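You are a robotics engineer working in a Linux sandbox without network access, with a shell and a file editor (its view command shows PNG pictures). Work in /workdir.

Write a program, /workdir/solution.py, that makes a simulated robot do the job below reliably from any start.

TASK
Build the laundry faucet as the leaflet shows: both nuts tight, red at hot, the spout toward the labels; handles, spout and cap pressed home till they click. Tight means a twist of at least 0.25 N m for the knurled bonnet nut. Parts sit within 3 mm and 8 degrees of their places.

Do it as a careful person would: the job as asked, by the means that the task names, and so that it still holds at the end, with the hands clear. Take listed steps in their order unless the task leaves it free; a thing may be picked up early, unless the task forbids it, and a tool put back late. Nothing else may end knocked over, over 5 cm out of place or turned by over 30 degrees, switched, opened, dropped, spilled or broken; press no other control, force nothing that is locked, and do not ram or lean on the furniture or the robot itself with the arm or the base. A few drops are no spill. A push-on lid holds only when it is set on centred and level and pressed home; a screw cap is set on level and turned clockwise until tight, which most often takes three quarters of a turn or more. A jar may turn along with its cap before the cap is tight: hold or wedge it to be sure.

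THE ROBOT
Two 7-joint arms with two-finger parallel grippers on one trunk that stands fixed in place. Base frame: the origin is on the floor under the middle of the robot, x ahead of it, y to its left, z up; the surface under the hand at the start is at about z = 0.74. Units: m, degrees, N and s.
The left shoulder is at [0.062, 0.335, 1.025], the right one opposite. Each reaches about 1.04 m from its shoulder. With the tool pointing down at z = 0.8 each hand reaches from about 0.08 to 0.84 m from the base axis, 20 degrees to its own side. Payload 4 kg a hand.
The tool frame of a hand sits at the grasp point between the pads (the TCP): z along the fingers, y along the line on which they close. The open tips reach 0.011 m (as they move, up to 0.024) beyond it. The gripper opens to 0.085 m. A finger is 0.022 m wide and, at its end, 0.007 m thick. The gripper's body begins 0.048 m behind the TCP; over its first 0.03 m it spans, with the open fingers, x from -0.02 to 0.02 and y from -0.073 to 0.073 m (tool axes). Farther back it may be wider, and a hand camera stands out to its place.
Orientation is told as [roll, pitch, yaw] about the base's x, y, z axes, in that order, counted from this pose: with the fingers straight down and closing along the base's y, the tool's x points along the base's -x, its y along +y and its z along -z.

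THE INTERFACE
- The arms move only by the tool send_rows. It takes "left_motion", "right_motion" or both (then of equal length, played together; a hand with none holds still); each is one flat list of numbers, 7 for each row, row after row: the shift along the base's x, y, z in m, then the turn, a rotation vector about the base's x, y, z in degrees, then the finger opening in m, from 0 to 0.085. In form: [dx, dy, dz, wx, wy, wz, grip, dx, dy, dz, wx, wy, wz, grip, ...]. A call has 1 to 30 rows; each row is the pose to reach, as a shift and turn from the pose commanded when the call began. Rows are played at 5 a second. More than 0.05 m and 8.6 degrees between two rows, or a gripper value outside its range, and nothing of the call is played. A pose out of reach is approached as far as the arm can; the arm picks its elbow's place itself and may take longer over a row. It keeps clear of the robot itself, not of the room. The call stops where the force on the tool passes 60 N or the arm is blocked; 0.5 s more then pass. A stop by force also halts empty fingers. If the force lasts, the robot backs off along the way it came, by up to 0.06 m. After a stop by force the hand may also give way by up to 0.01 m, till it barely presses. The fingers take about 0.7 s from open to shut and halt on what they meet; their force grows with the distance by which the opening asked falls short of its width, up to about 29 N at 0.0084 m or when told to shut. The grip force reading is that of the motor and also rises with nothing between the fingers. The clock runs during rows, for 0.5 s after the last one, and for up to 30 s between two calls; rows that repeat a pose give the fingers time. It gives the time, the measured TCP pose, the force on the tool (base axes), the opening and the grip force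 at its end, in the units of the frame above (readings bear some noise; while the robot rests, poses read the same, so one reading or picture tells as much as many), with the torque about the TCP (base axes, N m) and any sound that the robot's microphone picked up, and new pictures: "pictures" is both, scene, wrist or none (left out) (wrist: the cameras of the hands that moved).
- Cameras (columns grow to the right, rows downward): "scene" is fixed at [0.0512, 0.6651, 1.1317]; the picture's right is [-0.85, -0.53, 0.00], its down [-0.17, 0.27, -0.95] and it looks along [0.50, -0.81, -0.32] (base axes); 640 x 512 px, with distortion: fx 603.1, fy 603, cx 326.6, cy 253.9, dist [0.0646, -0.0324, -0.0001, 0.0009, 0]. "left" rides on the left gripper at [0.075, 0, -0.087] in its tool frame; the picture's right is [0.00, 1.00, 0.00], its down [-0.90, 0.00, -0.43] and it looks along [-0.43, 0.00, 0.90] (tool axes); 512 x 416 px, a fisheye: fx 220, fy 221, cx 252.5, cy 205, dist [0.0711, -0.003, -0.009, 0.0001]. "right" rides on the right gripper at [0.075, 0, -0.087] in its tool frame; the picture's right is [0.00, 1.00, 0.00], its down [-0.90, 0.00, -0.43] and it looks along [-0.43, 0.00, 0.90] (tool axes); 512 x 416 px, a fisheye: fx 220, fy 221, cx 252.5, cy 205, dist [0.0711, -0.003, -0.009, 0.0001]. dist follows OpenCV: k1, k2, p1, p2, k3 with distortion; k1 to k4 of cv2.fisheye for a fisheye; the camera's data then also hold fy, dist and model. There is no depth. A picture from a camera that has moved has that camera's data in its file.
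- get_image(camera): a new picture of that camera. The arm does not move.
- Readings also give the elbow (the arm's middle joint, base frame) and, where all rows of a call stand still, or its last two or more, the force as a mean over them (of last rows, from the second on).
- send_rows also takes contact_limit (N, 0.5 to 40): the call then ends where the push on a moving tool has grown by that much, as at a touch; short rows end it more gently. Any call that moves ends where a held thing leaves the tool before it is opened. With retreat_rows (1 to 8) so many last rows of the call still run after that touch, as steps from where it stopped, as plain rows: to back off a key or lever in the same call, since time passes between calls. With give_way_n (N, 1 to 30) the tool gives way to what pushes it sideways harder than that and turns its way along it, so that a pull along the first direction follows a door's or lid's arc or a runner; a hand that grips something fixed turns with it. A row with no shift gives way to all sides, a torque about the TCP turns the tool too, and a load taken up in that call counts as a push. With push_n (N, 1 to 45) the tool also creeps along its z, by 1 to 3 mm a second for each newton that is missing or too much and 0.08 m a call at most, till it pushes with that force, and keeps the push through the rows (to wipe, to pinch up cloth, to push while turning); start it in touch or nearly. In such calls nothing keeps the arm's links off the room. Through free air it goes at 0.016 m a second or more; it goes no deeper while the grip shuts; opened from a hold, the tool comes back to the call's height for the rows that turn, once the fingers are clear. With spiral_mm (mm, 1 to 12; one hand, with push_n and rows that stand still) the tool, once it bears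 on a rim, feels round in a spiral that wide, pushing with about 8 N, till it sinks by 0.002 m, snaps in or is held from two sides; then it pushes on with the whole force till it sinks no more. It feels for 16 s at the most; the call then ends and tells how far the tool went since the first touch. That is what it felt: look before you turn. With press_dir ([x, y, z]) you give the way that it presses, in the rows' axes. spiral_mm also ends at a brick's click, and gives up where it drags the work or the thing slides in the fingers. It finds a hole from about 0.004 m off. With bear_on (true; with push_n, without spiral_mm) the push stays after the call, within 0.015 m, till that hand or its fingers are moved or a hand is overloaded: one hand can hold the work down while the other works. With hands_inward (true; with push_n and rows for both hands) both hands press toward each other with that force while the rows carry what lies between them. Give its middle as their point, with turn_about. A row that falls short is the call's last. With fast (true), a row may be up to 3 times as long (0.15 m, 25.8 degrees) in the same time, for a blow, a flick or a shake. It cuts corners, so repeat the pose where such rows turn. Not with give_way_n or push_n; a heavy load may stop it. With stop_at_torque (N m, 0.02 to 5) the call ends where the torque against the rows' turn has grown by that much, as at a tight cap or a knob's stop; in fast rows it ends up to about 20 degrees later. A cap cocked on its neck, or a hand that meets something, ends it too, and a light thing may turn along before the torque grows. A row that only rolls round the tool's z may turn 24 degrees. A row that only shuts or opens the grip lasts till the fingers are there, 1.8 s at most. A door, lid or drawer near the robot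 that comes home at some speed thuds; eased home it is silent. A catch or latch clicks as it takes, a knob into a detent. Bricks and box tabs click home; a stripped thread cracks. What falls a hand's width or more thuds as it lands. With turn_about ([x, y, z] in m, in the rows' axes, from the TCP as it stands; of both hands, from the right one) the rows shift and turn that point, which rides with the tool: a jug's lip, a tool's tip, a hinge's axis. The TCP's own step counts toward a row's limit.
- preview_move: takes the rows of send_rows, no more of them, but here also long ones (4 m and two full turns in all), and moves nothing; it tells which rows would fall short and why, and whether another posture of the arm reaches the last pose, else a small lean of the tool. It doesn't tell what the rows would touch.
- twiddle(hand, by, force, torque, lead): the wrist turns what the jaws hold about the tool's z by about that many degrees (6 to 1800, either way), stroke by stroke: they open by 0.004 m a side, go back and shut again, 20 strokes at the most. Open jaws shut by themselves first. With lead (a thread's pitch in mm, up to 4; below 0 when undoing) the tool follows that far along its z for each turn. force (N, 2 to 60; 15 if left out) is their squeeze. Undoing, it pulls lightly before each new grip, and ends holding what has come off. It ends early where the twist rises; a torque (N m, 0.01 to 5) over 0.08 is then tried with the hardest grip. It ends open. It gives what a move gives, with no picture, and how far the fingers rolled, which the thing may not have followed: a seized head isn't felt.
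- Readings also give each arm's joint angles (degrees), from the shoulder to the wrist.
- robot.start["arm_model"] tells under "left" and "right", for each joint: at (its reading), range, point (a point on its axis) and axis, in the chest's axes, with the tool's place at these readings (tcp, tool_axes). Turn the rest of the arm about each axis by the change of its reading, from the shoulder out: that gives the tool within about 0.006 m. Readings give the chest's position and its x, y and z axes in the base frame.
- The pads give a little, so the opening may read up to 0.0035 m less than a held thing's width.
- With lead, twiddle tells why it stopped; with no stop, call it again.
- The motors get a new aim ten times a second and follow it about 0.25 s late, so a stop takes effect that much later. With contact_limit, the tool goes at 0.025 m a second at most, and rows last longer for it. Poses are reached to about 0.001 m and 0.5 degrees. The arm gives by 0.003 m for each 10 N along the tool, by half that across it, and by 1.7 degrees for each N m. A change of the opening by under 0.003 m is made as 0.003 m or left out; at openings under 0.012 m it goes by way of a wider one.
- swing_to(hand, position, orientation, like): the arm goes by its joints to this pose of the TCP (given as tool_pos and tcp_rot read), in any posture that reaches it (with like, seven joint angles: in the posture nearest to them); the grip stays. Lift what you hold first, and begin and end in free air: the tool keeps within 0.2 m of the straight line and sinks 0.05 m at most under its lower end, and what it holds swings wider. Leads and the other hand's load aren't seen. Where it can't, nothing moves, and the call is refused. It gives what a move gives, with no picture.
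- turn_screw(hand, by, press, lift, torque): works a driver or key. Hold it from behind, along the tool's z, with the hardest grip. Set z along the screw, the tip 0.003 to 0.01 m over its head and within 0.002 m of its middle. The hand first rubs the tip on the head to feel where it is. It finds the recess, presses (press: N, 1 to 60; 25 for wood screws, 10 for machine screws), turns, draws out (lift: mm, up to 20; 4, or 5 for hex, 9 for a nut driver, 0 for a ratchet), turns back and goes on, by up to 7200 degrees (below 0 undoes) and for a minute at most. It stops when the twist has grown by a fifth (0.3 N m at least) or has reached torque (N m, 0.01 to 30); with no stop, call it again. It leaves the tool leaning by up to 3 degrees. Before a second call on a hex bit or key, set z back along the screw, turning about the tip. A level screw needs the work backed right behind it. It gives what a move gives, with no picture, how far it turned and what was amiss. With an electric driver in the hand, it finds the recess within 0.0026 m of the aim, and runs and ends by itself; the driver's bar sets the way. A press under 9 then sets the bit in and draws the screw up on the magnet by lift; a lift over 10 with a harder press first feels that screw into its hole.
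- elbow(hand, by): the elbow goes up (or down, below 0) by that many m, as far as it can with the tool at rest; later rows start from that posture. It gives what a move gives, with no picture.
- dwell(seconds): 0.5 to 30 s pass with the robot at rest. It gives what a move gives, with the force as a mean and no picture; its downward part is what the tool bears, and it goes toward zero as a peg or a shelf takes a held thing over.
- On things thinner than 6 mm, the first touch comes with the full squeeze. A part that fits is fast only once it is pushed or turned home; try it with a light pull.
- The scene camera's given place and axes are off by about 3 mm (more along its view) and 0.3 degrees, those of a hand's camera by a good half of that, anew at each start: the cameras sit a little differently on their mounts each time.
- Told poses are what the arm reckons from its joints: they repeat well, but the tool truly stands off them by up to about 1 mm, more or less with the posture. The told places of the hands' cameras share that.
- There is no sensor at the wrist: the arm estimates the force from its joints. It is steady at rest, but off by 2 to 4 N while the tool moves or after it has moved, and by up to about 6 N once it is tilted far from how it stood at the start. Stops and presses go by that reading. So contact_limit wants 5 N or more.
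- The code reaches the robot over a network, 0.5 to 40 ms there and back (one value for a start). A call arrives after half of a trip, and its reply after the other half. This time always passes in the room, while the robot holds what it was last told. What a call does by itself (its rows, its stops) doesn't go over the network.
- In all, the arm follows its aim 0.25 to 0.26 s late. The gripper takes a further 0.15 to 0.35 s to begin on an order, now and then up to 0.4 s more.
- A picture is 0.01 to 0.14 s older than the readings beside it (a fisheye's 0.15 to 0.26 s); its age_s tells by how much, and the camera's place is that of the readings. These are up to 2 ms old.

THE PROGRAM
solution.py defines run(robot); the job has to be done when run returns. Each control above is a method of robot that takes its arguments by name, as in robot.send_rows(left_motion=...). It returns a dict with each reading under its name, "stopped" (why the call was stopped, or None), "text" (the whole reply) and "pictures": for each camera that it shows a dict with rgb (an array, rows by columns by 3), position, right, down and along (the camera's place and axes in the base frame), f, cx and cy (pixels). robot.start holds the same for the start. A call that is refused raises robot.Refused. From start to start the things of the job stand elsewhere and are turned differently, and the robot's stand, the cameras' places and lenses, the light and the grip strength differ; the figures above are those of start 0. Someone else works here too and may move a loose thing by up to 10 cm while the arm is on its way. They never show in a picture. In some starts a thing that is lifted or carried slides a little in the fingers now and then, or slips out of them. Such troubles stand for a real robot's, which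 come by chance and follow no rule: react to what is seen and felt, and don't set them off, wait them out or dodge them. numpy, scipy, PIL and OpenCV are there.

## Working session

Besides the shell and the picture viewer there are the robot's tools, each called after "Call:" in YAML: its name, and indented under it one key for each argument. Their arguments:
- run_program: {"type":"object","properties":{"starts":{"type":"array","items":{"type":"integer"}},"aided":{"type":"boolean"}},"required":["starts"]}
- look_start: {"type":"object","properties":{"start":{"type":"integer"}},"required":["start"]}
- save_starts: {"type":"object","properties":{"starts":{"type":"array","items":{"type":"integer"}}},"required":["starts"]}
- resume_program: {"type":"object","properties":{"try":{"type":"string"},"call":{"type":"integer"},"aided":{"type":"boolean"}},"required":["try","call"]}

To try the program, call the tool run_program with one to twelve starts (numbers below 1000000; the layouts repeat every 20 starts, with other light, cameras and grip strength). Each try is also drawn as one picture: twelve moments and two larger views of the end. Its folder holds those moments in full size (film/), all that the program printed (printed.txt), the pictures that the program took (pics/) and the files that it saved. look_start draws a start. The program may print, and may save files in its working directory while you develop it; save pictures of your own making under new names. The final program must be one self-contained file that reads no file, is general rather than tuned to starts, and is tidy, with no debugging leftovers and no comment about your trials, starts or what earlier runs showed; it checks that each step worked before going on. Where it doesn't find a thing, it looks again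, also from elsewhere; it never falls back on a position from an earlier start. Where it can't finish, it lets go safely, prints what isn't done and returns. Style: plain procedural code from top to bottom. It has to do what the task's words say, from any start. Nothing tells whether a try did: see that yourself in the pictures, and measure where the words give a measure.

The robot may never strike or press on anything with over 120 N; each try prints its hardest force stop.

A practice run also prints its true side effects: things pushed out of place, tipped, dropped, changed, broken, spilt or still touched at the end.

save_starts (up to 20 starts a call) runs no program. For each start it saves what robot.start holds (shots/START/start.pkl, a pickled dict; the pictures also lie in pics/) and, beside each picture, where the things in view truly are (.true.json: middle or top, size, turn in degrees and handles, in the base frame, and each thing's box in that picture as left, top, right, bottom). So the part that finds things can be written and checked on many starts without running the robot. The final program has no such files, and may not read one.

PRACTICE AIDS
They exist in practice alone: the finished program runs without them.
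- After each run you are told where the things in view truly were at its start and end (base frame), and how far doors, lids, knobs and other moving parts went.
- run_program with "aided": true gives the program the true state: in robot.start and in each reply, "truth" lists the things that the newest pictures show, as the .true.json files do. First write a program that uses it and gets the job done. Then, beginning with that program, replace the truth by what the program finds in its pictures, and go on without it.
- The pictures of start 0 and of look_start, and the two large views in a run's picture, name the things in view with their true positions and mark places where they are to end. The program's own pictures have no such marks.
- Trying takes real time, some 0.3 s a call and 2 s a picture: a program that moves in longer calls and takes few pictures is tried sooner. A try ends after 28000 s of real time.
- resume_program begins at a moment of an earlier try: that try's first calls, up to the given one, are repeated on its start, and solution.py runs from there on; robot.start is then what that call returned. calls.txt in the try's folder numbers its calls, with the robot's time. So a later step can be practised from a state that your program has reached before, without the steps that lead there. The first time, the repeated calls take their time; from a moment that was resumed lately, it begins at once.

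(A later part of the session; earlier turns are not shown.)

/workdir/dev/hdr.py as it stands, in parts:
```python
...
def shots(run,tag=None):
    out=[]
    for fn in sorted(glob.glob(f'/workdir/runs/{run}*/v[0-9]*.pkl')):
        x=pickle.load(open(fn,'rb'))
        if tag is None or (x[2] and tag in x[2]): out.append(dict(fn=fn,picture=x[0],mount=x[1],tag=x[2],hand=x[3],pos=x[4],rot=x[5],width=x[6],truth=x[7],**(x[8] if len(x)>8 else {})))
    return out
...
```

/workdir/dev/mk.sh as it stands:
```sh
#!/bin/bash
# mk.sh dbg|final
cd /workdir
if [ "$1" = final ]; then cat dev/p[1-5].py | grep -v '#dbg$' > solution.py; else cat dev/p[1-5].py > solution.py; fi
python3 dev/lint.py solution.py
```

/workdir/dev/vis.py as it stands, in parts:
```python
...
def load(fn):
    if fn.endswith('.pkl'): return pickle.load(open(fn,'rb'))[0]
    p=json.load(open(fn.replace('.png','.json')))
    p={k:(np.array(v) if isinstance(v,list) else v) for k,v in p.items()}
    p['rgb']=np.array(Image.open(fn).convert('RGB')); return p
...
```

View /workdir/dev/o.png

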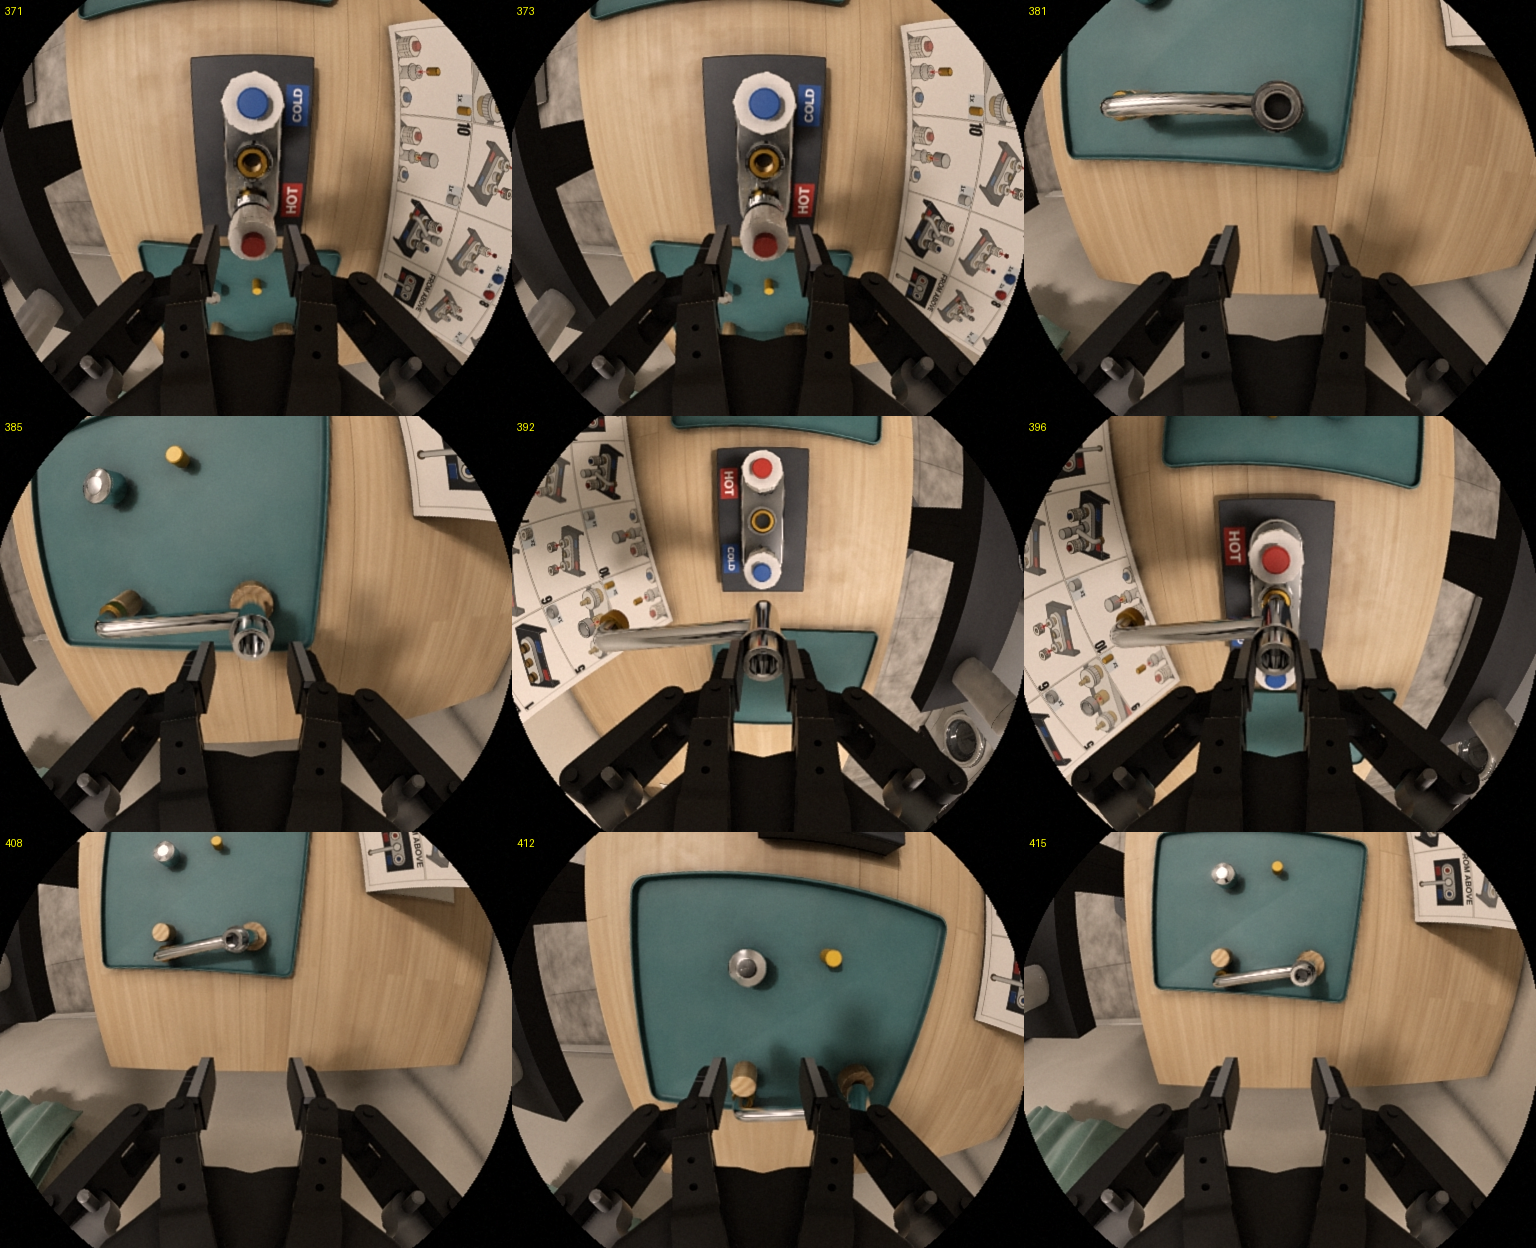

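```bash
cd /workdir && cp -r dev dev_bak3 && dev/mk.sh dbg && grep -n '#dbg' dev/p[1-5].py | cut -c1-220 && cat dev/hdr.py dev/ed.py dev/summ.sh dev/lg.sh dev/slides.py
```

```text
unused top: []
1086 lines; long: []
dev/p1.py:294:    note("mount", np.round(values[:3] * 1e3, 2), np.round(values[3:6], 2), np.round(values[6:9], 4), np.round(values[9:] * 1e3, 2), counts, round(spread * 1e3, 3))  #dbg
dev/p2.py:100:    note("  measure", name, np.round(centre, 4), "d", np.round((centre - foot)[:2] * 1e3, 1), "dr", round((radius - part["radii"][0]) * 1e3, 2), "share", round(share, 2), colours_fit(view, name, centre))  #
dev/p3.py:60:        log(hand, position, options)  #dbg
dev/p3.py:164:    log(hand, world[hand]["position"], "home")  #dbg
dev/p3.py:165:import pickle  #dbg
dev/p3.py:166:np.set_printoptions(suppress=True, linewidth=200)  #dbg
dev/p3.py:167:def note(*a):  #dbg
dev/p3.py:168:    with open("log.txt", "a") as f: print(*a, file=f)  #dbg
dev/p3.py:169:def keep_shot(hand, reply):  #dbg
dev/p3.py:170:    world["shots"] = world.get("shots", 0) + 1  #dbg
dev/p3.py:171:    note("   shot", world["shots"], world.get("tag"))  #dbg
dev/p3.py:172:    pickle.dump((reply["pictures"][hand], world[hand]["mount"], world.get("tag"), hand, reading(hand, "tool_pos"), reading(hand, "tcp_rot"), reading(hand, "width"), reply.get("truth"), dict(gains=world[hand
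dev/p3.py:173:def log(hand, position, options):  #dbg
dev/p3.py:174:    r = world["reply"]  #dbg
dev/p3.py:175:    extra = [l for l in r["text"].split("\n") if not l.startswith(("left", "right", "chest", "clock", "truth")) and l.strip()]  #dbg
dev/p3.py:176:    note("   t%.1f" % r["clock"], hand[0], np.round(reading(hand, "tool_pos") * 1e3, 1), "e", np.round((reading(hand, "tool_pos") - position) * 1e3, 1), r[hand + "_tcp_rot"], "F", r[hand + "_ft_force"], "w"
dev/p3.py:177:def look(hand):  #dbg
dev/p3.py:178:    arm, reply = world[hand], world["robot"].get_image(camera=hand)  #dbg
dev/p3.py:179:    if arm["gains"] is None: arm["gains"] = white_balance(make_view(reply["pictures"][hand], arm["mount"], np.ones(3))); note("gains", arm["gains"])  #dbg
dev/p3.py:180:    keep_shot(hand, reply)  #dbg
dev/p3.py:181:    return make_view(reply["pictures"][hand], arm["mount"], arm["gains"])  #dbg
dev/p4.py:12:    world["tag"] = "locate"  #dbg
dev/p4.py:29:        world["tag"] = "calibrate"  #dbg
dev/p4.py:49:    note("  parts", [(i["name"], np.round(i["foot"], 3).tolist(), round(float(i["score"]), 2)) for i in found])  #dbg
dev/p4.py:54:    world["tag"] = name + " close"  #dbg
dev/p4.py:70:        note("  tube", item["tube"], clarity)  #dbg
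dev/p4.py:86:                world["tag"] = name + " survey"  #dbg
dev/p4.py:142:    world["tag"] = name + " hover"  #dbg
dev/p4.py:145:        note("  hover", name, np.round((centre - foot)[:2] * 1e3, 1), round(_ * 1e3, 2), round(share, 2))  #dbg
dev/p4.py:155:    world["tag"] = name + " lifted"; DEV and look(hand)  #dbg
dev/p4.py:169:    world["tag"] = "put back"  #dbg
dev/p4.py:201:        note("  body", np.round(body, 4), found is not None, round(share, 2))  #dbg
dev/p4.py:260:    note("  slide", round(slide * 1e3, 1), round(share, 2))  #dbg
dev/p4.py:269:        note("  slid", np.round((held["offset"] - held["gripped"]) * 1e3, 1), np.round(np.median(strength), 1))  #dbg
dev/p4.py:276:        world["tag"] = name + " aim"  #dbg
dev/p4.py:284:        note("  mark", np.round((centre - target)[:2] * 1e3, 2), round((found - radius) * 1e3, 2), round(share, 2))  #dbg
dev/p4.py:291:        world["tag"] = name + " above"  #dbg
dev/p4.py:295:        note("  above", round(share, 2), np.round(target, 4), "askew %s" % askew if name == "spout" else "")  #dbg
dev/p4.py:311:    note("  FOOT", name, round(held_foot(hand)[2], 4), True)  #dbg
dev/p4.py:314:        note("  FOOT after spiral", name, round(held_foot(hand)[2], 4))  #dbg
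dev/p4.py:324:    log(hand, world[hand]["position"], "twiddle")  #dbg
dev/p4.py:325:    note("  rolled", repr(reply.get("fingers rolled")))  #dbg
dev/p4.py:333:        world["tag"] = "nut tighten"  #dbg
dev/p4.py:353:        world["tag"] = name + " press"  #dbg
dev/p4.py:358:            note("  TOP", name, round((reading(hand, "tool_pos")[2] - top) * 1e3, 1))  #dbg
dev/p4.py:360:            note("  TOP", name, round((reading(hand, "tool_pos")[2] - top) * 1e3, 1))  #dbg
dev/p4.py:370:        world["tag"] = "spout direction"  #dbg
dev/p4.py:372:        note("  direction", view and spout_error(view, at(world["body"], PARTS["spout"]["home"])))  #dbg
dev/p4.py:381:    world["tag"] = name + " check"  #dbg
dev/p4.py:390:            note("  seat dark", round(band_colour(view, wanted, 0.001, 0.007).mean() / brass.mean(), 2))  #dbg
dev/p4.py:395:            note("  check", name, np.round((centre - wanted)[:2] * 1e3, 1), round((radius - part["radii"][0]) * 1e3, 2), round(share, 2), seen)  #dbg
dev/p4.py:426:        note("STEP", name, place, attempt)  #dbg
dev/p4.py:480:    world["test"] = int(reading("left", "tool_pos")[0] * 1e4 + 0.5) % 3  #dbg
dev/p4.py:492:DEV = True  #dbg
import sys,time; sys.path.insert(0,'/workdir/dev')
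from dv import *
def note(*a): 
    if globals().get('V'): print(*a)
exec(open('/workdir/dev/p1.py').read()); exec(open('/workdir/dev/p2.py').read())
TN={'rubber valve seat':'seat','valve cartridge':'cartridge','knurled bonnet nut':'nut','faucet handle':'handle','red index plug':'red plug','blue index plug':'blue plug','breaker float':'float','breaker cap':'cap','spout collar':'collar','swing spout':'spout'}
exec(open('/workdir/dev/p3.py').read().split('import pickle')[0])
def shots(run,tag=None):
    out=[]
    for fn in sorted(glob.glob(f'/workdir/runs/{run}*/v[0-9]*.pkl')):
        x=pickle.load(open(fn,'rb'))
        if tag is None or (x[2] and tag in x[2]): out.append(dict(fn=fn,picture=x[0],mount=x[1],tag=x[2],hand=x[3],pos=x[4],rot=x[5],width=x[6],truth=x[7],**(x[8] if len(x)>8 else {})))
    return out
NT={v:k for k,v in TN.items()}
def view_of(s):
    g=s.get('gains')
    if g is None: g=np.ones(3)
    return make_view(s['picture'],s['mount'],g)
def sub(fn,a,b,n=1):
    s=open(fn).read(); assert s.count(a)>=1,(fn,a); assert n==0 or s.count(a)==n,(fn,a,s.count(a)); open(fn,'w').write(s.replace(a,b))
def subdef(fn,name,new):
    s=open(fn).read(); i=s.index('\ndef '+name+'(')+1; j=s.find('\n\n\n',i)
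    open(fn,'w').write(s[:i]+new.strip('\n')+(s[j:] if j>0 else '\n'))
#!/bin/bash
# unusual events of a batch
for d in /workdir/runs/$1*; do echo "== $(basename $d) $(tail -1 $d/printed.txt | cut -c1-200)"; grep -E "^STEP.* [1-9]$|spiral [a-z]|TOP|heard: [^s]|left the tool|direction|blocked|fell short|falls short|survey|locate" $d/log.txt | sed -E 's/^   t([0-9.]+) .*(heard: [a-z]+).*/  t\1 \2/; s/^   t([0-9.]+) . (\[[^]]*\]).*left the tool.*/  t\1 \2 LEFT/; s/shot [0-9]+ //' | grep -v "spout direction" | cut -c1-120 | uniq -c | sed 's/^ *1 //' | tr '\n' '|' | sed 's/  */ /g'; echo; done
#!/bin/bash
awk -v a="$2" -v b="$3" '/^   t[0-9]/{t=substr($1,2)+0} t>=a&&t<=b' /workdir/runs/$1/log.txt | grep -v -E "^  parts" | sed -E "s/stopped in row/S/; s/; the commanded pose.*//; s/the force on the tool changed by as much as was asked/TOUCH/; s/\([a-z]+ hand\): //; s/'contact_limit'/CL/; s/  +/ /g" | cut -c1-230
exec(open('/workdir/dev/hdr.py').read())
for d in sorted(glob.glob('/workdir/runs/'+sys.argv[1]+'*')):
  run=d.split('/')[-1]; out=[]
  for s in shots(run+'/../'+run if 0 else run):
    if not s['fn'].startswith(d+'/') or not s.get('held') or not s['truth']: continue
    h=s['held']; ax=Rotation.from_euler('xyz',s['rot'],degrees=True).as_matrix()@DOWN_POSE
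    foot=s['pos']+ax@h['offset']
    T=[t for t in s['truth'] if t['name']==NT[h['name']]]
    if not T: continue
    def f(t): return at(t.get('handles',[t['centre']])[0],t['foot_top_z'][0])
    t=min(T,key=lambda t:np.linalg.norm(f(t)-foot)); e=ax.T@(f(t)-foot)*1e3
    if len(sys.argv)>2 or np.abs(e).max()>1.9 or t['tilt']>1: out.append(f"{s['fn'][-7:-4]} {s['tag']} {np.round(e,1)} tilt {t['tilt']}")
  print(run,' | '.join(out))
```

Call:
run_program:
  starts: [242]
  aided: true

```text
start 242: the program ran to its end; ended at 770 s after 425 calls; force stops 0; side effects: none; picture: runs/019_start242/film.png
truly, at the start (base frame, m): faucet body middle [0.593, 0.004, 0.776], turned 88.0 degrees; rubber valve seat middle [0.44, 0.35, 0.748], turned -94.0 degrees; valve cartridge middle [0.504, 0.345, 0.764], turned -94.0 degrees; red index plug middle [0.462, -0.179, 0.752], turned -95.0 degrees; rubber valve seat middle [0.434, 0.265, 0.748], turned -94.0 degrees; valve cartridge middle [0.499, 0.261, 0.764], turned -94.0 degrees; blue index plug middle [0.457, -0.239, 0.752], turned -95.0 degrees; spout collar middle [0.665, -0.206, 0.753], turned -95.0 degrees; breaker float middle [0.595, -0.2, 0.755], turned -95.0 degrees; knurled bonnet nut middle [0.572, 0.341, 0.752], turned -94.0 degrees; faucet handle middle [0.647, 0.336, 0.758], turned -94.0 degrees; knurled bonnet nut middle [0.567, 0.256, 0.752], turned -94.0 degrees; faucet handle middle [0.642, 0.251, 0.758], turned -94.0 degrees; swing spout middle [0.583, -0.33, 0.786], turned -95.0 degrees; breaker cap middle [0.524, -0.21, 0.76], turned -95.0 degrees; teal spout tray middle [0.56, -0.258, 0.757], turned -95.0 degrees
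truly, at the end (base frame, m): faucet body middle [0.594, 0.004, 0.776], turned 88.0 degrees; red index plug middle [0.593, -0.046, 0.857], turned -97.0 degrees; blue index plug middle [0.596, 0.055, 0.857], turned -97.0 degrees; spout collar middle [0.594, 0.004, 0.801], turned -97.0 degrees; knurled bonnet nut middle [0.592, -0.047, 0.812], turned -138.0 degrees; faucet handle middle [0.596, 0.055, 0.842], turned -96.0 degrees; knurled bonnet nut middle [0.595, 0.055, 0.812], turned -123.0 degrees; faucet handle middle [0.592, -0.046, 0.842], turned -96.0 degrees; swing spout middle [0.656, 0.003, 0.834], turned 89.0 degrees; breaker cap middle [0.594, 0.004, 0.878], turned -103.0 degrees; teal valve tray middle [0.542, 0.308, 0.746], turned -94.0 degrees; teal spout tray middle [0.56, -0.258, 0.757], turned -95.0 degrees; hand towel middle [0.127, -0.632, 0.996], its own corners [[0.308, -0.622, 0.824], [-0.042, -0.627, 0.824], [-0.05, -0.653, 0.852], [0.293, -0.647, 0.852]], 7% lying open
The faucet is built.
```

```bash
cd /workdir && cat > solution.py <<'E'
import pickle
def run(robot):
    r = robot.start
    print(r["text"][:1500])
    r = robot.get_image(camera="right")
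    for t in r["truth"]:
        if "spout" in t["name"] or "body" in t["name"]: print(t)
    pickle.dump((robot.start, r), open("st.pkl", "wb"))
E
```

```text
(no output)
```

Call:
resume_program:
  try: "018_start242"
  call: 355
  aided: true

```text
start 242: the program ran to its end; ended at 705 s after 1 calls; force stops 0; side effects: tap spout is still touched; picture: runs/020_start242/film.png
truly, at the start (base frame, m): faucet body middle [0.593, 0.004, 0.776], turned 88.0 degrees; rubber valve seat middle [0.44, 0.35, 0.748], turned -94.0 degrees; valve cartridge middle [0.504, 0.345, 0.764], turned -94.0 degrees; red index plug middle [0.462, -0.179, 0.752], turned -95.0 degrees; rubber valve seat middle [0.434, 0.265, 0.748], turned -94.0 degrees; valve cartridge middle [0.499, 0.261, 0.764], turned -94.0 degrees; blue index plug middle [0.457, -0.239, 0.752], turned -95.0 degrees; spout collar middle [0.665, -0.206, 0.753], turned -95.0 degrees; breaker float middle [0.595, -0.2, 0.755], turned -95.0 degrees; knurled bonnet nut middle [0.572, 0.341, 0.752], turned -94.0 degrees; faucet handle middle [0.647, 0.336, 0.758], turned -94.0 degrees; knurled bonnet nut middle [0.567, 0.256, 0.752], turned -94.0 degrees; faucet handle middle [0.642, 0.251, 0.758], turned -94.0 degrees; swing spout middle [0.583, -0.33, 0.786], turned -95.0 degrees; breaker cap middle [0.524, -0.21, 0.76], turned -95.0 degrees; teal spout tray middle [0.56, -0.258, 0.757], turned -95.0 degrees
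truly, at the end (base frame, m): faucet body middle [0.593, 0.004, 0.776], turned 89.0 degrees; rubber valve seat middle [0.595, 0.054, 0.796], turned -92.0 degrees; valve cartridge middle [0.595, 0.055, 0.821], turned -95.0 degrees; red index plug middle [0.593, -0.047, 0.857], turned -126.0 degrees; rubber valve seat middle [0.593, -0.047, 0.796], turned -100.0 degrees; valve cartridge middle [0.593, -0.047, 0.821], turned -96.0 degrees; blue index plug middle [0.595, 0.055, 0.857], turned 9.0 degrees; spout collar middle [0.594, 0.004, 0.801], turned -97.0 degrees; breaker float middle [0.594, -0.201, 0.755], turned -95.0 degrees; knurled bonnet nut middle [0.592, -0.047, 0.812], turned -123.0 degrees; faucet handle middle [0.595, 0.055, 0.842], turned -96.0 degrees; knurled bonnet nut middle [0.595, 0.055, 0.812], turned -125.0 degrees; faucet handle middle [0.593, -0.047, 0.842], turned -101.0 degrees; swing spout middle [0.656, 0.0, 0.865], turned 89.0 degrees; breaker cap middle [0.523, -0.21, 0.76], turned -95.0 degrees; faucet leaflet middle [0.88, -0.035, 0.873], turned -82.0 degrees
clock: 704.5
left_tool_pos: [0.4002, 0.3398, 1.0296]
left_tcp_rot: [0.0, 0.0, 89.9]
left_ft_force: [-0.9, -0.2, -0.4]
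left_moment: [0.03, -0.08, 0.05]
left_width: 0.058
left_grasp_force: 0.1
left_joint angles: [-3.6, 6.0, -1.9, 103.3, 0.2, 70.7, 91.7]
left_elbow: [0.104, 0.338, 1.4431]
right_tool_pos: [0.5945, 0.002, 0.9229]
right_tcp_rot: [0.0, -0.2, 88.6]
right_ft_force: [0.4, -1.7, -1.5]
right_moment: [0.25, 0.16, 0.03]
right_width: 0.0241
right_grasp_force: 30.3
right_joint angles: [42.6, 51.0, 28.1, 52.8, -22.0, 80.4, -111.6]
right_elbow: [0.3058, -0.1119, 1.2873]
right joints allow a turn about the tool's z of: [70.0, -320.0]
chest position: [-0.0, 0.0001, 1.0249]
chest axes: [[1.0, 0.0, 0.0], [0.0, 1.0, 0.0], [0.0, 0.0, 1.0]]
{'name': 'faucet body', 'centre': [0.593, 0.004, 0.776], 'size': [0.2, 0.12, 0.072], 'yaw': 89.0, 'tilt': 0, 'foot_top_z': [0.74, 0.812]}
{'name': 'spout collar', 'centre': [0.594, 0.004, 0.801], 'size': [0.035, 0.035, 0.018], 'yaw': -97.0, 'tilt': 0, 'foot_top_z': [0.792, 0.809]}
{'name': 'swing spout', 'centre': [0.656, 0.0, 0.865], 'size': [0.031, 0.155, 0.084], 'yaw': 89.0, 'tilt': 1, 'foot_top_z': [0.822, 0.908], 'handles': [[0.594, 0.001, 0.874]]}
```

```bash
cd /workdir && python3 - <<'E'
import json,glob,numpy as np
from PIL import Image, ImageDraw
for n in (381,385,392,396):
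    j=json.load(open(f'runs/018_start242/pics/{n}_right.json')); print(n,j['position'],j['along'])
# compare with the successful aided rerun
exec(open('/workdir/dev/hdr.py').read())
S=[s for s in shots('019') if s['tag'] and s['tag'].startswith('spout')]
for s in S: print(s['fn'],s['tag'],s['pos'],s['rot'],[ (t['centre'],t['tilt'],t.get('handles'),t['foot_top_z']) for t in s['truth'] if t['name']=='swing spout'])
a=[np.asarray(Image.open(f'runs/018_start242/pics/{n}_right.png').convert('RGB')) for n in (392,396)]
b=[np.asarray(s['picture']['rgb']) for s in S if s['tag'] in('spout aim','spout above')][:2]
c=lambda im: cv2.resize(im[130:310,60:340],None,fx=2.7,fy=2.7,interpolation=cv2.INTER_CUBIC)
Image.fromarray(np.vstack([np.hstack([c(x) for x in a]),np.hstack([c(x) for x in b])])).save('dev/o.png')
E
dev/lg.sh 019_start242 660 730
```

```text
381 [0.6435, -0.3343, 0.9474] [-0.0019, -0.4319, -0.9019]
385 [0.6503, -0.2619, 0.9451] [-0.0357, -0.4312, -0.9016]
392 [0.593, 0.0022, 1.0826] [0.0104, 0.4323, -0.9017]
396 [0.5925, -0.0738, 1.0106] [0.0095, 0.4319, -0.9018]
/workdir/runs/019_start242/v089.pkl spout close [ 0.64 -0.41  0.86] [  0.    0.  -90.1] [([0.583, -0.33, 0.786], 0, [[0.644, -0.335, 0.794]], [0.744, 0.828])]
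/workdir/runs/019_start242/v090.pkl spout hover [ 0.64 -0.34  0.86] [  0.    0.1 -95.1] [([0.583, -0.33, 0.786], 0, [[0.644, -0.335, 0.794]], [0.744, 0.828])]
/workdir/runs/019_start242/v091.pkl spout lifted [ 0.64 -0.34  0.84] [  0.1   0.1 -95.1] [([0.582, -0.33, 0.786], 0, [[0.644, -0.335, 0.794]], [0.744, 0.828])]
/workdir/runs/019_start242/v092.pkl spout aim [0.6  0.08 1.  ] [ 0.  -0.3 88.4] [([0.658, 0.077, 0.943], 1, [[0.596, 0.078, 0.952]], [0.901, 0.986])]
/workdir/runs/019_start242/v093.pkl spout above [0.59 0.   0.92] [-0.1  0.  88.5] [([0.655, 0.001, 0.871], 0, [[0.593, 0.002, 0.88]], [0.829, 0.914])]
/workdir/runs/019_start242/v094.pkl spout check [ 0.59 -0.07  0.92] [  0.1  -0.1 -91.7] [([0.656, 0.003, 0.834], 0, [[0.594, 0.004, 0.842]], [0.792, 0.876])]
/workdir/runs/019_start242/v095.pkl spout direction [ 0.59 -0.07  0.92] [  0.1  -0.1 -91.8] [([0.656, 0.003, 0.834], 0, [[0.594, 0.004, 0.842]], [0.792, 0.876])]
 t661.6 r [595.8 54.6 882.6] e [ 0.1 0.2 11. ] [-0.1, 0.1, -92.1] F [-0.1, -2.0, 1.4] w 0.0188 29.3 {CL: 12} S 6 TOUCH
 t662.7 r [595.8 54.6 882.5] e [ 0.1 0.2 -0.1] [-0.1, 0.1, -92.1] F [0.1, -1.9, 0.9] w 0.0384 0.0 
 t663.6 r [596. 54.6 910.7] e [ 0.3 0.2 -0.3] [-0.1, 0.2, -92.1] F [0.4, -0.6, 0.8] w 0.0384 0.1 
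 t664.9 r [592.3 -21. 910.6] e [ 0.2 -0.3 -0.4] [-0.1, 0.1, -91.6] F [0.5, -0.6, -1.3] w 0.0384 0.1 
 shot 87 blue plug check
 body [ 0.5932 0.004 88.1878] True 0.91
 check blue plug [ 0.8 -0. ] -0.08 0.98 True
 t666.1 r [592.4 -20.9 910.5] e [-0. -0.7 -0.5] [-0.1, 0.0, -91.6] F [0.5, -0.6, -1.4] w 0.0384 0.1 
 shot 88 blue plug press
 body [ 0.5933 0.0038 88.1396] True 0.94
 t667.6 r [594.4 54.7 910.3] e [-0.5 0.1 -0.7] [0.0, 0.1, -91.8] F [0.3, -1.4, 0.3] w 0.0 21.7 
 t668.4 r [594.7 54.9 900.4] e [-0.2 0.3 -0.6] [0.0, 0.1, -91.8] F [0.1, -1.3, 0.9] w 0.0 21.9 
 t671.0 r [595.2 55.1 888.7] e [ 0.3 0.5 11.7] [0.3, 0.3, -91.8] F [0.5, -1.6, 1.2] w 0.0 21.5 {CL: 6.0} S 11 TOUCH
 TOP blue plug -0.3
 t672.9 r [595.2 55.1 888.7] e [ 0.3 0.5 11. ] [0.3, 0.2, -91.8] F [0.7, -1.6, 1.6] w 0.0 21.5 {CL: 12} S 6 TOUCH
 TOP blue plug -0.3
STEP spout middle 0
 t673.6 r [594.9 54.6 910. ] e [ 0. -0. -1.] [0.1, 0.0, -91.8] F [1.4, -1.1, -0.2] w 0.0 21.2 
 t676.3 r [ 643.1 -409.3 910.8] e [ 0.1 0.7 -0.2] [0.0, 0.2, -90.1] F [0.6, 0.1, 0.0] w 0.0437 0.1 
 t677.8 r [ 643.4 -409.9 859.5] e [ 0.4 0.1 -0.5] [0.0, 0.0, -90.1] F [0.6, -1.3, 2.0] w 0.0437 0.0 
 shot 89 spout close
 measure spout [ 0.6441 -0.3355 0.828 ] d [ 1.1 -0.5] dr -0.06 share 1.0 True
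 tube 175.0 0.3155856728553772
 t678.9 r [ 643.1 -410.2 911. ] e [ 0. -0.2 0. ] [0.0, 0.0, -90.1] F [0.2, -0.8, -0.2] w 0.0437 0.0 
 t679.9 r [ 644.1 -336.1 910.6] e [ 0. -0.6 -0.4] [0.1, -0.1, -95.2] F [0.8, -1.9, 0.6] w 0.0437 0.0 
 t681.2 r [ 644.2 -335.7 857.1] e [ 0.1 -0.2 -0.8] [0.0, 0.1, -95.1] F [0.2, -1.8, 0.0] w 0.0437 0.1 
 shot 90 spout hover
 hover spout [-0.4 1.8] 7.51 0.61
 t682.9 r [ 644.2 -335.5 836.5] e [ 0.1 0. -0.8] [0.0, 0.1, -95.1] F [0.7, -1.6, 0.8] w 0.0437 0.0 {CL: 8} 
 t684.3 r [ 644.4 -335.6 837.8] e [ 0.3 -0.1 0.5] [0.1, 0.1, -95.1] F [0.6, -1.9, 0.6] w 0.0241 29.3 
 shot 91 spout lifted
 t685.8 r [ 643.1 -335.4 980.8] e [-1. 0.1 0.5] [0.1, 0.1, -95.1] F [0.7, -1.0, -3.4] w 0.0241 29.6 
 t688.9 r [ 618.9 -118.9 988.2] e [ 23.2 -197.7 -7.1] [0.2, 0.0, 172.9] F [0.2, -1.2, -1.4] w 0.0241 29.3 
 t692.0 r [595.9 78.8 995.2] e [ 0.2 0. -0.1] [0.0, -0.3, 88.4] F [0.3, -1.3, -2.0] w 0.0241 30.0 
 shot 92 spout aim
 body [ 0.5936 0.0024 88.3395] True 0.74
 slide 1.8 0.68
 mark [-0.12 0.13] -0.06 0.82
 t693.4 r [593.1 2.8 980.4] e [-0.4 0.2 0.1] [-0.1, 0.1, 88.5] F [1.0, -0.6, -1.3] w 0.0241 29.8 
 t694.7 r [593.1 2.8 923.6] e [-0.4 0.2 0.3] [-0.1, 0.0, 88.5] F [1.1, -0.9, -1.4] w 0.0241 30.0 
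 shot 93 spout above
 above 0.52 [0.5935 0.0025 0.808 ] askew -0.5
 t699.0 r [593.9 3.5 887.6] e [0.5 0.9 7.6] [-0.1, -0.2, 88.5] F [1.6, 0.5, -2.2] w 0.0241 29.6 {CL: 6.0} S 18 TOUCH
 FOOT spout 0.7938 True
 t702.1 r [593.8 4.8 886.3] e [ 0.4 2.2 21.7] [-0.3, -0.4, 88.7] F [2.0, 1.8, -1.4] w 0.0241 30.2 {CL: 28} heard: snap S 12 TOUCH
 t703.5 r [593.5 2.5 885.6] e [ 0.1 -0.1 -0.7] [0.1, 0.0, 88.1] F [0.5, -1.1, -0.7] w 0.0445 0.1 
 t704.2 r [593. 2.8 909.7] e [-0.4 0.2 -1.3] [0.1, 0.0, 88.2] F [-0.6, -0.9, -0.6] w 0.0445 0.1 
 t704.9 r [593.5 2.3 922.4] e [ 0.1 -0.4 0.4] [0.1, -0.1, 88.1] F [-0.1, -1.3, -0.5] w 0.0445 0.1 
 t707.8 r [592.7 -34.6 921.1] e [ 1.3 38. -0.9] [0.2, 0.1, 178.6] F [0.0, -1.4, 0.4] w 0.0445 0.1 
 t711.2 r [591.1 -72.3 922.2] e [-0.3 0.3 0.2] [0.1, -0.1, -91.7] F [0.6, -2.0, 0.1] w 0.0445 0.0 
 shot 94 spout check
 body [ 0.5934 0.0033 88.1965] True 0.89
 check spout [0.2 0.6] 0.01 1.0 True
 t712.4 r [591.1 -72.3 922. ] e [ 0.1 -0.6 0. ] [0.1, -0.1, -91.8] F [0.6, -2.0, 0.1] w 0.0445 0.0 
 shot 95 spout direction
 body [ 0.5934 0.0035 88.2702] True 0.9
 direction 0.5
STEP float middle 0
 t714.0 r [ 594.8 -276.2 922.3] e [-0.3 0.2 0.3] [0.1, 0.4, -90.2] F [0.7, -1.5, 0.4] w 0.0336 0.0 
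 t715.6 r [ 595. -276.5 859.3] e [-0.1 -0.1 -0.7] [0.0, 0.2, -90.2] F [1.0, -1.3, 0.7] w 0.0336 0.0 
 shot 96 float close
 measure float [ 0.5951 -0.201 0.766 ] d [-0.1 0.4] dr -0.06 share 0.96 True
 t717.0 r [ 594.9 -275.7 921.3] e [-0.2 0.7 -0.7] [0.0, 0.1, -89.9] F [0.9, -1.7, -0.4] w 0.0336 0.0 
 t718.7 r [ 595.5 -201.9 922. ] e [ 0.4 -0.9 0. ] [0.0, 0.1, -90.0] F [0.1, -0.4, 0.0] w 0.0336 0.1 
 t721.2 r [ 595.3 -201.3 798.1] e [ 0.2 -0.3 0. ] [0.0, 0.1, -90.0] F [1.4, -1.2, 0.8] w 0.0336 0.0 
 shot 97 float hover
 hover float [-0.4 1.1] 7.0 0.89
 t722.5 r [ 595.1 -200.9 782.9] e [ 0. 0.1 -0.2] [0.0, 0.1, -90.0] F [1.1, -0.6, 0.9] w 0.0336 0.1 {CL: 8} 
 t723.9 r [ 595.1 -200.9 783. ] e [ 0. 0.1 -0.1] [0.0, 0.1, -90.0] F [1.1, -0.6, 0.9] w 0.014 29.9 
 shot 98 float lifted
 t725.6 r [ 594.9 -200.1 936.8] e [-0.2 0.9 -0.3] [0.0, 0.1, -90.0] F [0.5, -2.0, -1.3] w 0.014 30.0 
 t727.1 r [590.8 -70.5 936.9] e [-0.3 1. -0.2] [0.0, 0.0, -91.8] F [0.2, -1.2, -0.9] w 0.014 29.7 
 shot 99 float aim
 body [ 0.5937 0.0034 88.0301] True 0.85
 mark [0.06 0.4 ] 0.01 1.0
 t728.3 r [593.8 4.3 936.6] e [ 0.1 0.4 -0.5] [0.0, 0.0, -91.8] F [0.5, -1.1, 0.4] w 0.014 29.8 
 t729.2 r [593.6 3.8 935.4] e [-0.1 -0.1 0.4] [0.0, 0.0, -91.8] F [0.4, -1.2, 0.5] w 0.014 30.0 
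 shot 100 float above
 above 0.76 [0.5937 0.0038 0.876 ] 
```

View /workdir/dev/o.png

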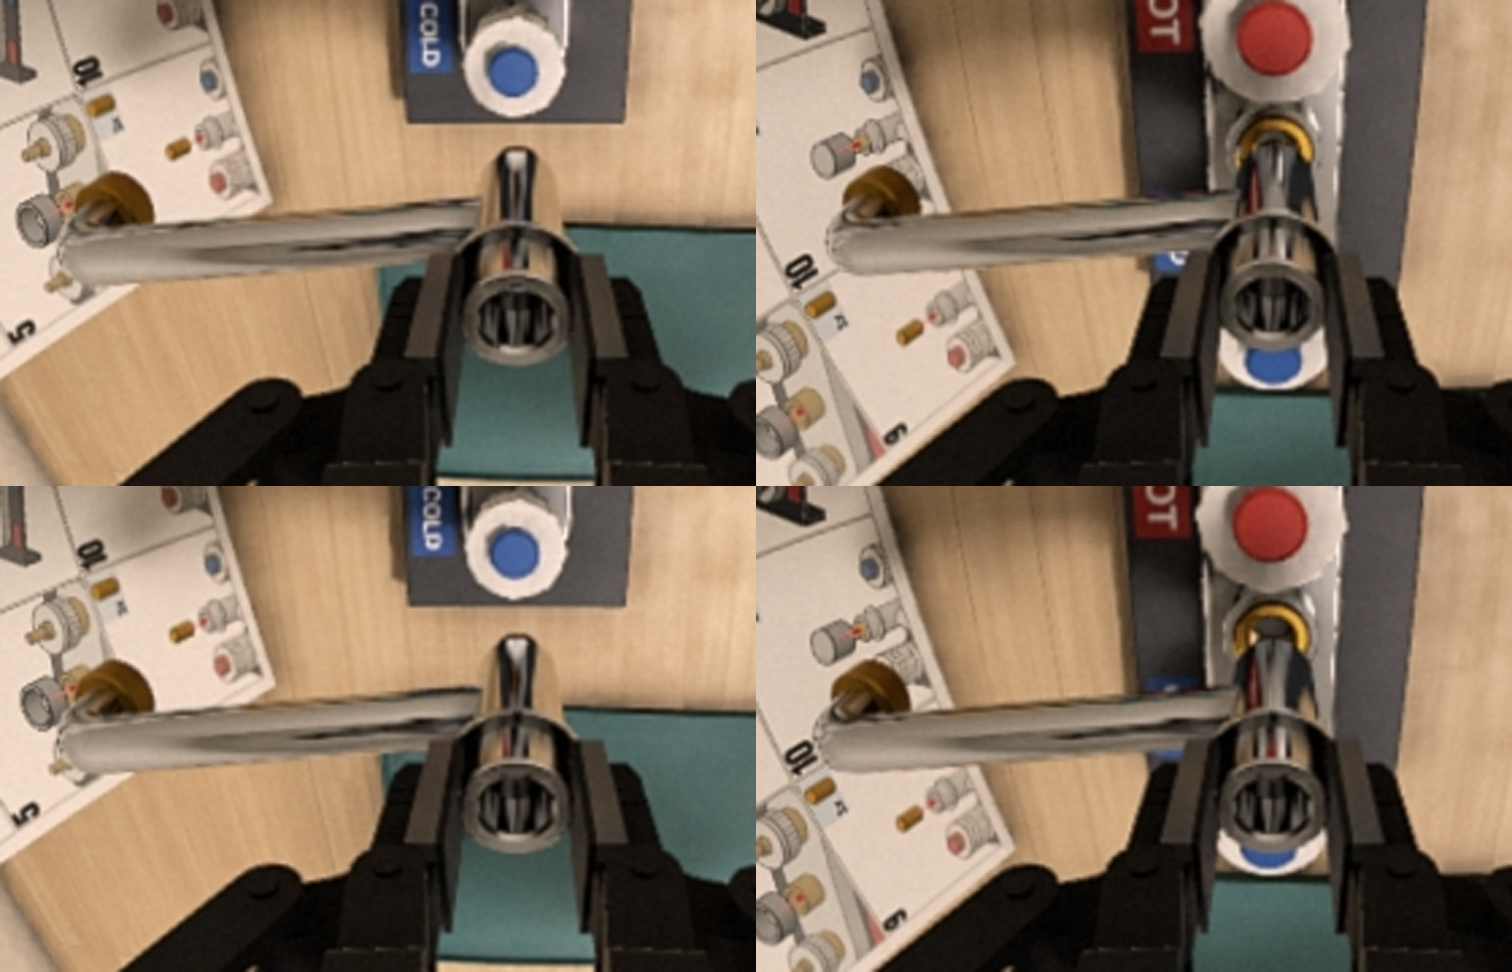

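Call:
resume_program:
  try: "018_start242"
  call: 358
  aided: true

```text
start 242: the program ran to its end; ended at 708 s after 1 calls; force stops 0; side effects: tap spout is still touched; picture: runs/021_start242/film.png
truly, at the start (base frame, m): faucet body middle [0.593, 0.004, 0.776], turned 88.0 degrees; rubber valve seat middle [0.44, 0.35, 0.748], turned -94.0 degrees; valve cartridge middle [0.504, 0.345, 0.764], turned -94.0 degrees; red index plug middle [0.462, -0.179, 0.752], turned -95.0 degrees; rubber valve seat middle [0.434, 0.265, 0.748], turned -94.0 degrees; valve cartridge middle [0.499, 0.261, 0.764], turned -94.0 degrees; blue index plug middle [0.457, -0.239, 0.752], turned -95.0 degrees; spout collar middle [0.665, -0.206, 0.753], turned -95.0 degrees; breaker float middle [0.595, -0.2, 0.755], turned -95.0 degrees; knurled bonnet nut middle [0.572, 0.341, 0.752], turned -94.0 degrees; faucet handle middle [0.647, 0.336, 0.758], turned -94.0 degrees; knurled bonnet nut middle [0.567, 0.256, 0.752], turned -94.0 degrees; faucet handle middle [0.642, 0.251, 0.758], turned -94.0 degrees; swing spout middle [0.583, -0.33, 0.786], turned -95.0 degrees; breaker cap middle [0.524, -0.21, 0.76], turned -95.0 degrees; teal spout tray middle [0.56, -0.258, 0.757], turned -95.0 degrees
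truly, at the end (base frame, m): faucet body middle [0.593, 0.004, 0.776], turned 89.0 degrees; red index plug middle [0.593, -0.047, 0.857], turned -126.0 degrees; blue index plug middle [0.595, 0.055, 0.857], turned 9.0 degrees; spout collar middle [0.594, 0.004, 0.801], turned -97.0 degrees; breaker float middle [0.594, -0.201, 0.755], turned -95.0 degrees; knurled bonnet nut middle [0.592, -0.047, 0.812], turned -123.0 degrees; faucet handle middle [0.595, 0.055, 0.842], turned -96.0 degrees; knurled bonnet nut middle [0.595, 0.055, 0.812], turned -125.0 degrees; faucet handle middle [0.593, -0.047, 0.842], turned -101.0 degrees; swing spout middle [0.654, 0.0, 0.852], turned 89.0 degrees; breaker cap middle [0.523, -0.21, 0.76], turned -95.0 degrees; faucet leaflet middle [0.88, -0.035, 0.873], turned -82.0 degrees; teal spout tray middle [0.559, -0.258, 0.757], turned -95.0 degrees; teal valve tray middle [0.542, 0.308, 0.746], turned -94.0 degrees
clock: 708.1
left_tool_pos: [0.4002, 0.3397, 1.0296]
left_tcp_rot: [0.0, 0.0, 89.9]
left_ft_force: [-1.2, 0.0, 0.0]
left_moment: [0.0, -0.13, 0.05]
left_width: 0.058
left_grasp_force: 0.1
left_joint angles: [-3.6, 6.0, -1.9, 103.3, 0.2, 70.7, 91.7]
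left_elbow: [0.104, 0.338, 1.4431]
right_tool_pos: [0.5925, 0.0021, 0.904]
right_tcp_rot: [0.0, -0.2, 88.6]
right_ft_force: [0.5, -1.6, -0.4]
right_moment: [0.39, 0.11, 0.16]
right_width: 0.0241
right_grasp_force: 30.3
right_joint angles: [43.0, 51.6, 27.8, 55.3, -22.2, 77.5, -111.2]
right_elbow: [0.3068, -0.1089, 1.2843]
right joints allow a turn about the tool's z of: [70.0, -320.0]
chest position: [-0.0, 0.0001, 1.0249]
chest axes: [[1.0, 0.0, 0.0], [0.0, 1.0, 0.0], [0.0, 0.0, 1.0]]
stopped in row 11 (right hand): the force on the tool changed by as much as was asked; the commanded pose now lies on the row's line, as far along as the tool got
{'name': 'faucet body', 'centre': [0.593, 0.004, 0.776], 'size': [0.2, 0.12, 0.072], 'yaw': 89.0, 'tilt': 0, 'foot_top_z': [0.74, 0.812]}
{'name': 'spout collar', 'centre': [0.594, 0.004, 0.801], 'size': [0.035, 0.035, 0.018], 'yaw': -97.0, 'tilt': 0, 'foot_top_z': [0.792, 0.809]}
{'name': 'swing spout', 'centre': [0.654, 0.0, 0.852], 'size': [0.031, 0.155, 0.084], 'yaw': 89.0, 'tilt': 1, 'foot_top_z': [0.809, 0.894], 'handles': [[0.592, 0.001, 0.86]]}
{'name': 'teal spout tray', 'centre': [0.559, -0.258, 0.757], 'size': [0.25, 0.31, 0.034], 'yaw': -95.0, 'tilt': 0, 'foot_top_z': [0.74, 0.774]}
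```

Call:
resume_program:
  try: "018_start242"
  call: 359
  aided: true

```text
start 242: the program ran to its end; ended at 718 s after 1 calls; force stops 0; side effects: tap spout is still touched; picture: runs/022_start242/film.png
truly, at the start (base frame, m): faucet body middle [0.593, 0.004, 0.776], turned 88.0 degrees; rubber valve seat middle [0.44, 0.35, 0.748], turned -94.0 degrees; valve cartridge middle [0.504, 0.345, 0.764], turned -94.0 degrees; red index plug middle [0.462, -0.179, 0.752], turned -95.0 degrees; rubber valve seat middle [0.434, 0.265, 0.748], turned -94.0 degrees; valve cartridge middle [0.499, 0.261, 0.764], turned -94.0 degrees; blue index plug middle [0.457, -0.239, 0.752], turned -95.0 degrees; spout collar middle [0.665, -0.206, 0.753], turned -95.0 degrees; breaker float middle [0.595, -0.2, 0.755], turned -95.0 degrees; knurled bonnet nut middle [0.572, 0.341, 0.752], turned -94.0 degrees; faucet handle middle [0.647, 0.336, 0.758], turned -94.0 degrees; knurled bonnet nut middle [0.567, 0.256, 0.752], turned -94.0 degrees; faucet handle middle [0.642, 0.251, 0.758], turned -94.0 degrees; swing spout middle [0.583, -0.33, 0.786], turned -95.0 degrees; breaker cap middle [0.524, -0.21, 0.76], turned -95.0 degrees; teal spout tray middle [0.56, -0.258, 0.757], turned -95.0 degrees
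truly, at the end (base frame, m): faucet body middle [0.593, 0.004, 0.776], turned 89.0 degrees; red index plug middle [0.593, -0.047, 0.857], turned -126.0 degrees; blue index plug middle [0.595, 0.055, 0.857], turned 9.0 degrees; spout collar middle [0.594, 0.004, 0.801], turned -97.0 degrees; breaker float middle [0.594, -0.201, 0.755], turned -95.0 degrees; knurled bonnet nut middle [0.592, -0.047, 0.812], turned -123.0 degrees; faucet handle middle [0.595, 0.055, 0.841], turned -96.0 degrees; knurled bonnet nut middle [0.595, 0.055, 0.812], turned -125.0 degrees; faucet handle middle [0.593, -0.047, 0.841], turned -101.0 degrees; swing spout middle [0.656, 0.007, 0.834], turned 93.0 degrees; breaker cap middle [0.523, -0.21, 0.76], turned -95.0 degrees; faucet leaflet middle [0.88, -0.035, 0.873], turned -82.0 degrees; teal spout tray middle [0.559, -0.258, 0.757], turned -95.0 degrees; teal valve tray middle [0.542, 0.308, 0.746], turned -94.0 degrees
clock: 717.9
left_tool_pos: [0.4002, 0.3398, 1.0296]
left_tcp_rot: [0.0, 0.0, 89.9]
left_ft_force: [-1.0, -0.4, -0.1]
left_mean force: [-1.12, -0.12, -0.03]
left_moment: [0.06, -0.11, 0.03]
left_width: 0.058
left_grasp_force: 0.1
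left_joint angles: [-3.6, 6.0, -1.9, 103.3, 0.2, 70.7, 91.7]
left_elbow: [0.1039, 0.3379, 1.4428]
right_tool_pos: [0.5956, 0.004, 0.888]
right_tcp_rot: [0.6, -0.2, 88.7]
right_ft_force: [1.0, -2.4, 0.0]
right_mean force: [0.12, -1.73, 5.88]
right_moment: [0.27, 0.22, 0.04]
right_width: 0.0241
right_grasp_force: 29.4
right_joint angles: [42.4, 53.2, 27.1, 54.9, -22.4, 76.6, -111.0]
right_elbow: [0.3141, -0.1061, 1.2751]
right joints allow a turn about the tool's z of: [70.0, -320.0]
the right tool went since the first touch: [0.0028, 0.0012, -0.0161]
chest position: [-0.0, 0.0001, 1.0249]
chest axes: [[1.0, 0.0, 0.0], [0.0, 1.0, 0.0], [0.0, 0.0, 1.0]]
stopped in row 4 (right hand): it sank and bears again, or is held from two sides; the commanded pose is now the measured one
{'name': 'faucet body', 'centre': [0.593, 0.004, 0.776], 'size': [0.2, 0.12, 0.072], 'yaw': 89.0, 'tilt': 0, 'foot_top_z': [0.74, 0.812]}
{'name': 'spout collar', 'centre': [0.594, 0.004, 0.801], 'size': [0.035, 0.035, 0.018], 'yaw': -97.0, 'tilt': 0, 'foot_top_z': [0.792, 0.809]}
{'name': 'swing spout', 'centre': [0.656, 0.007, 0.834], 'size': [0.031, 0.155, 0.084], 'yaw': 93.0, 'tilt': 2, 'foot_top_z': [0.79, 0.878], 'handles': [[0.595, 0.004, 0.844]]}
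{'name': 'teal spout tray', 'centre': [0.559, -0.258, 0.757], 'size': [0.25, 0.31, 0.034], 'yaw': -95.0, 'tilt': 0, 'foot_top_z': [0.74, 0.774]}
```

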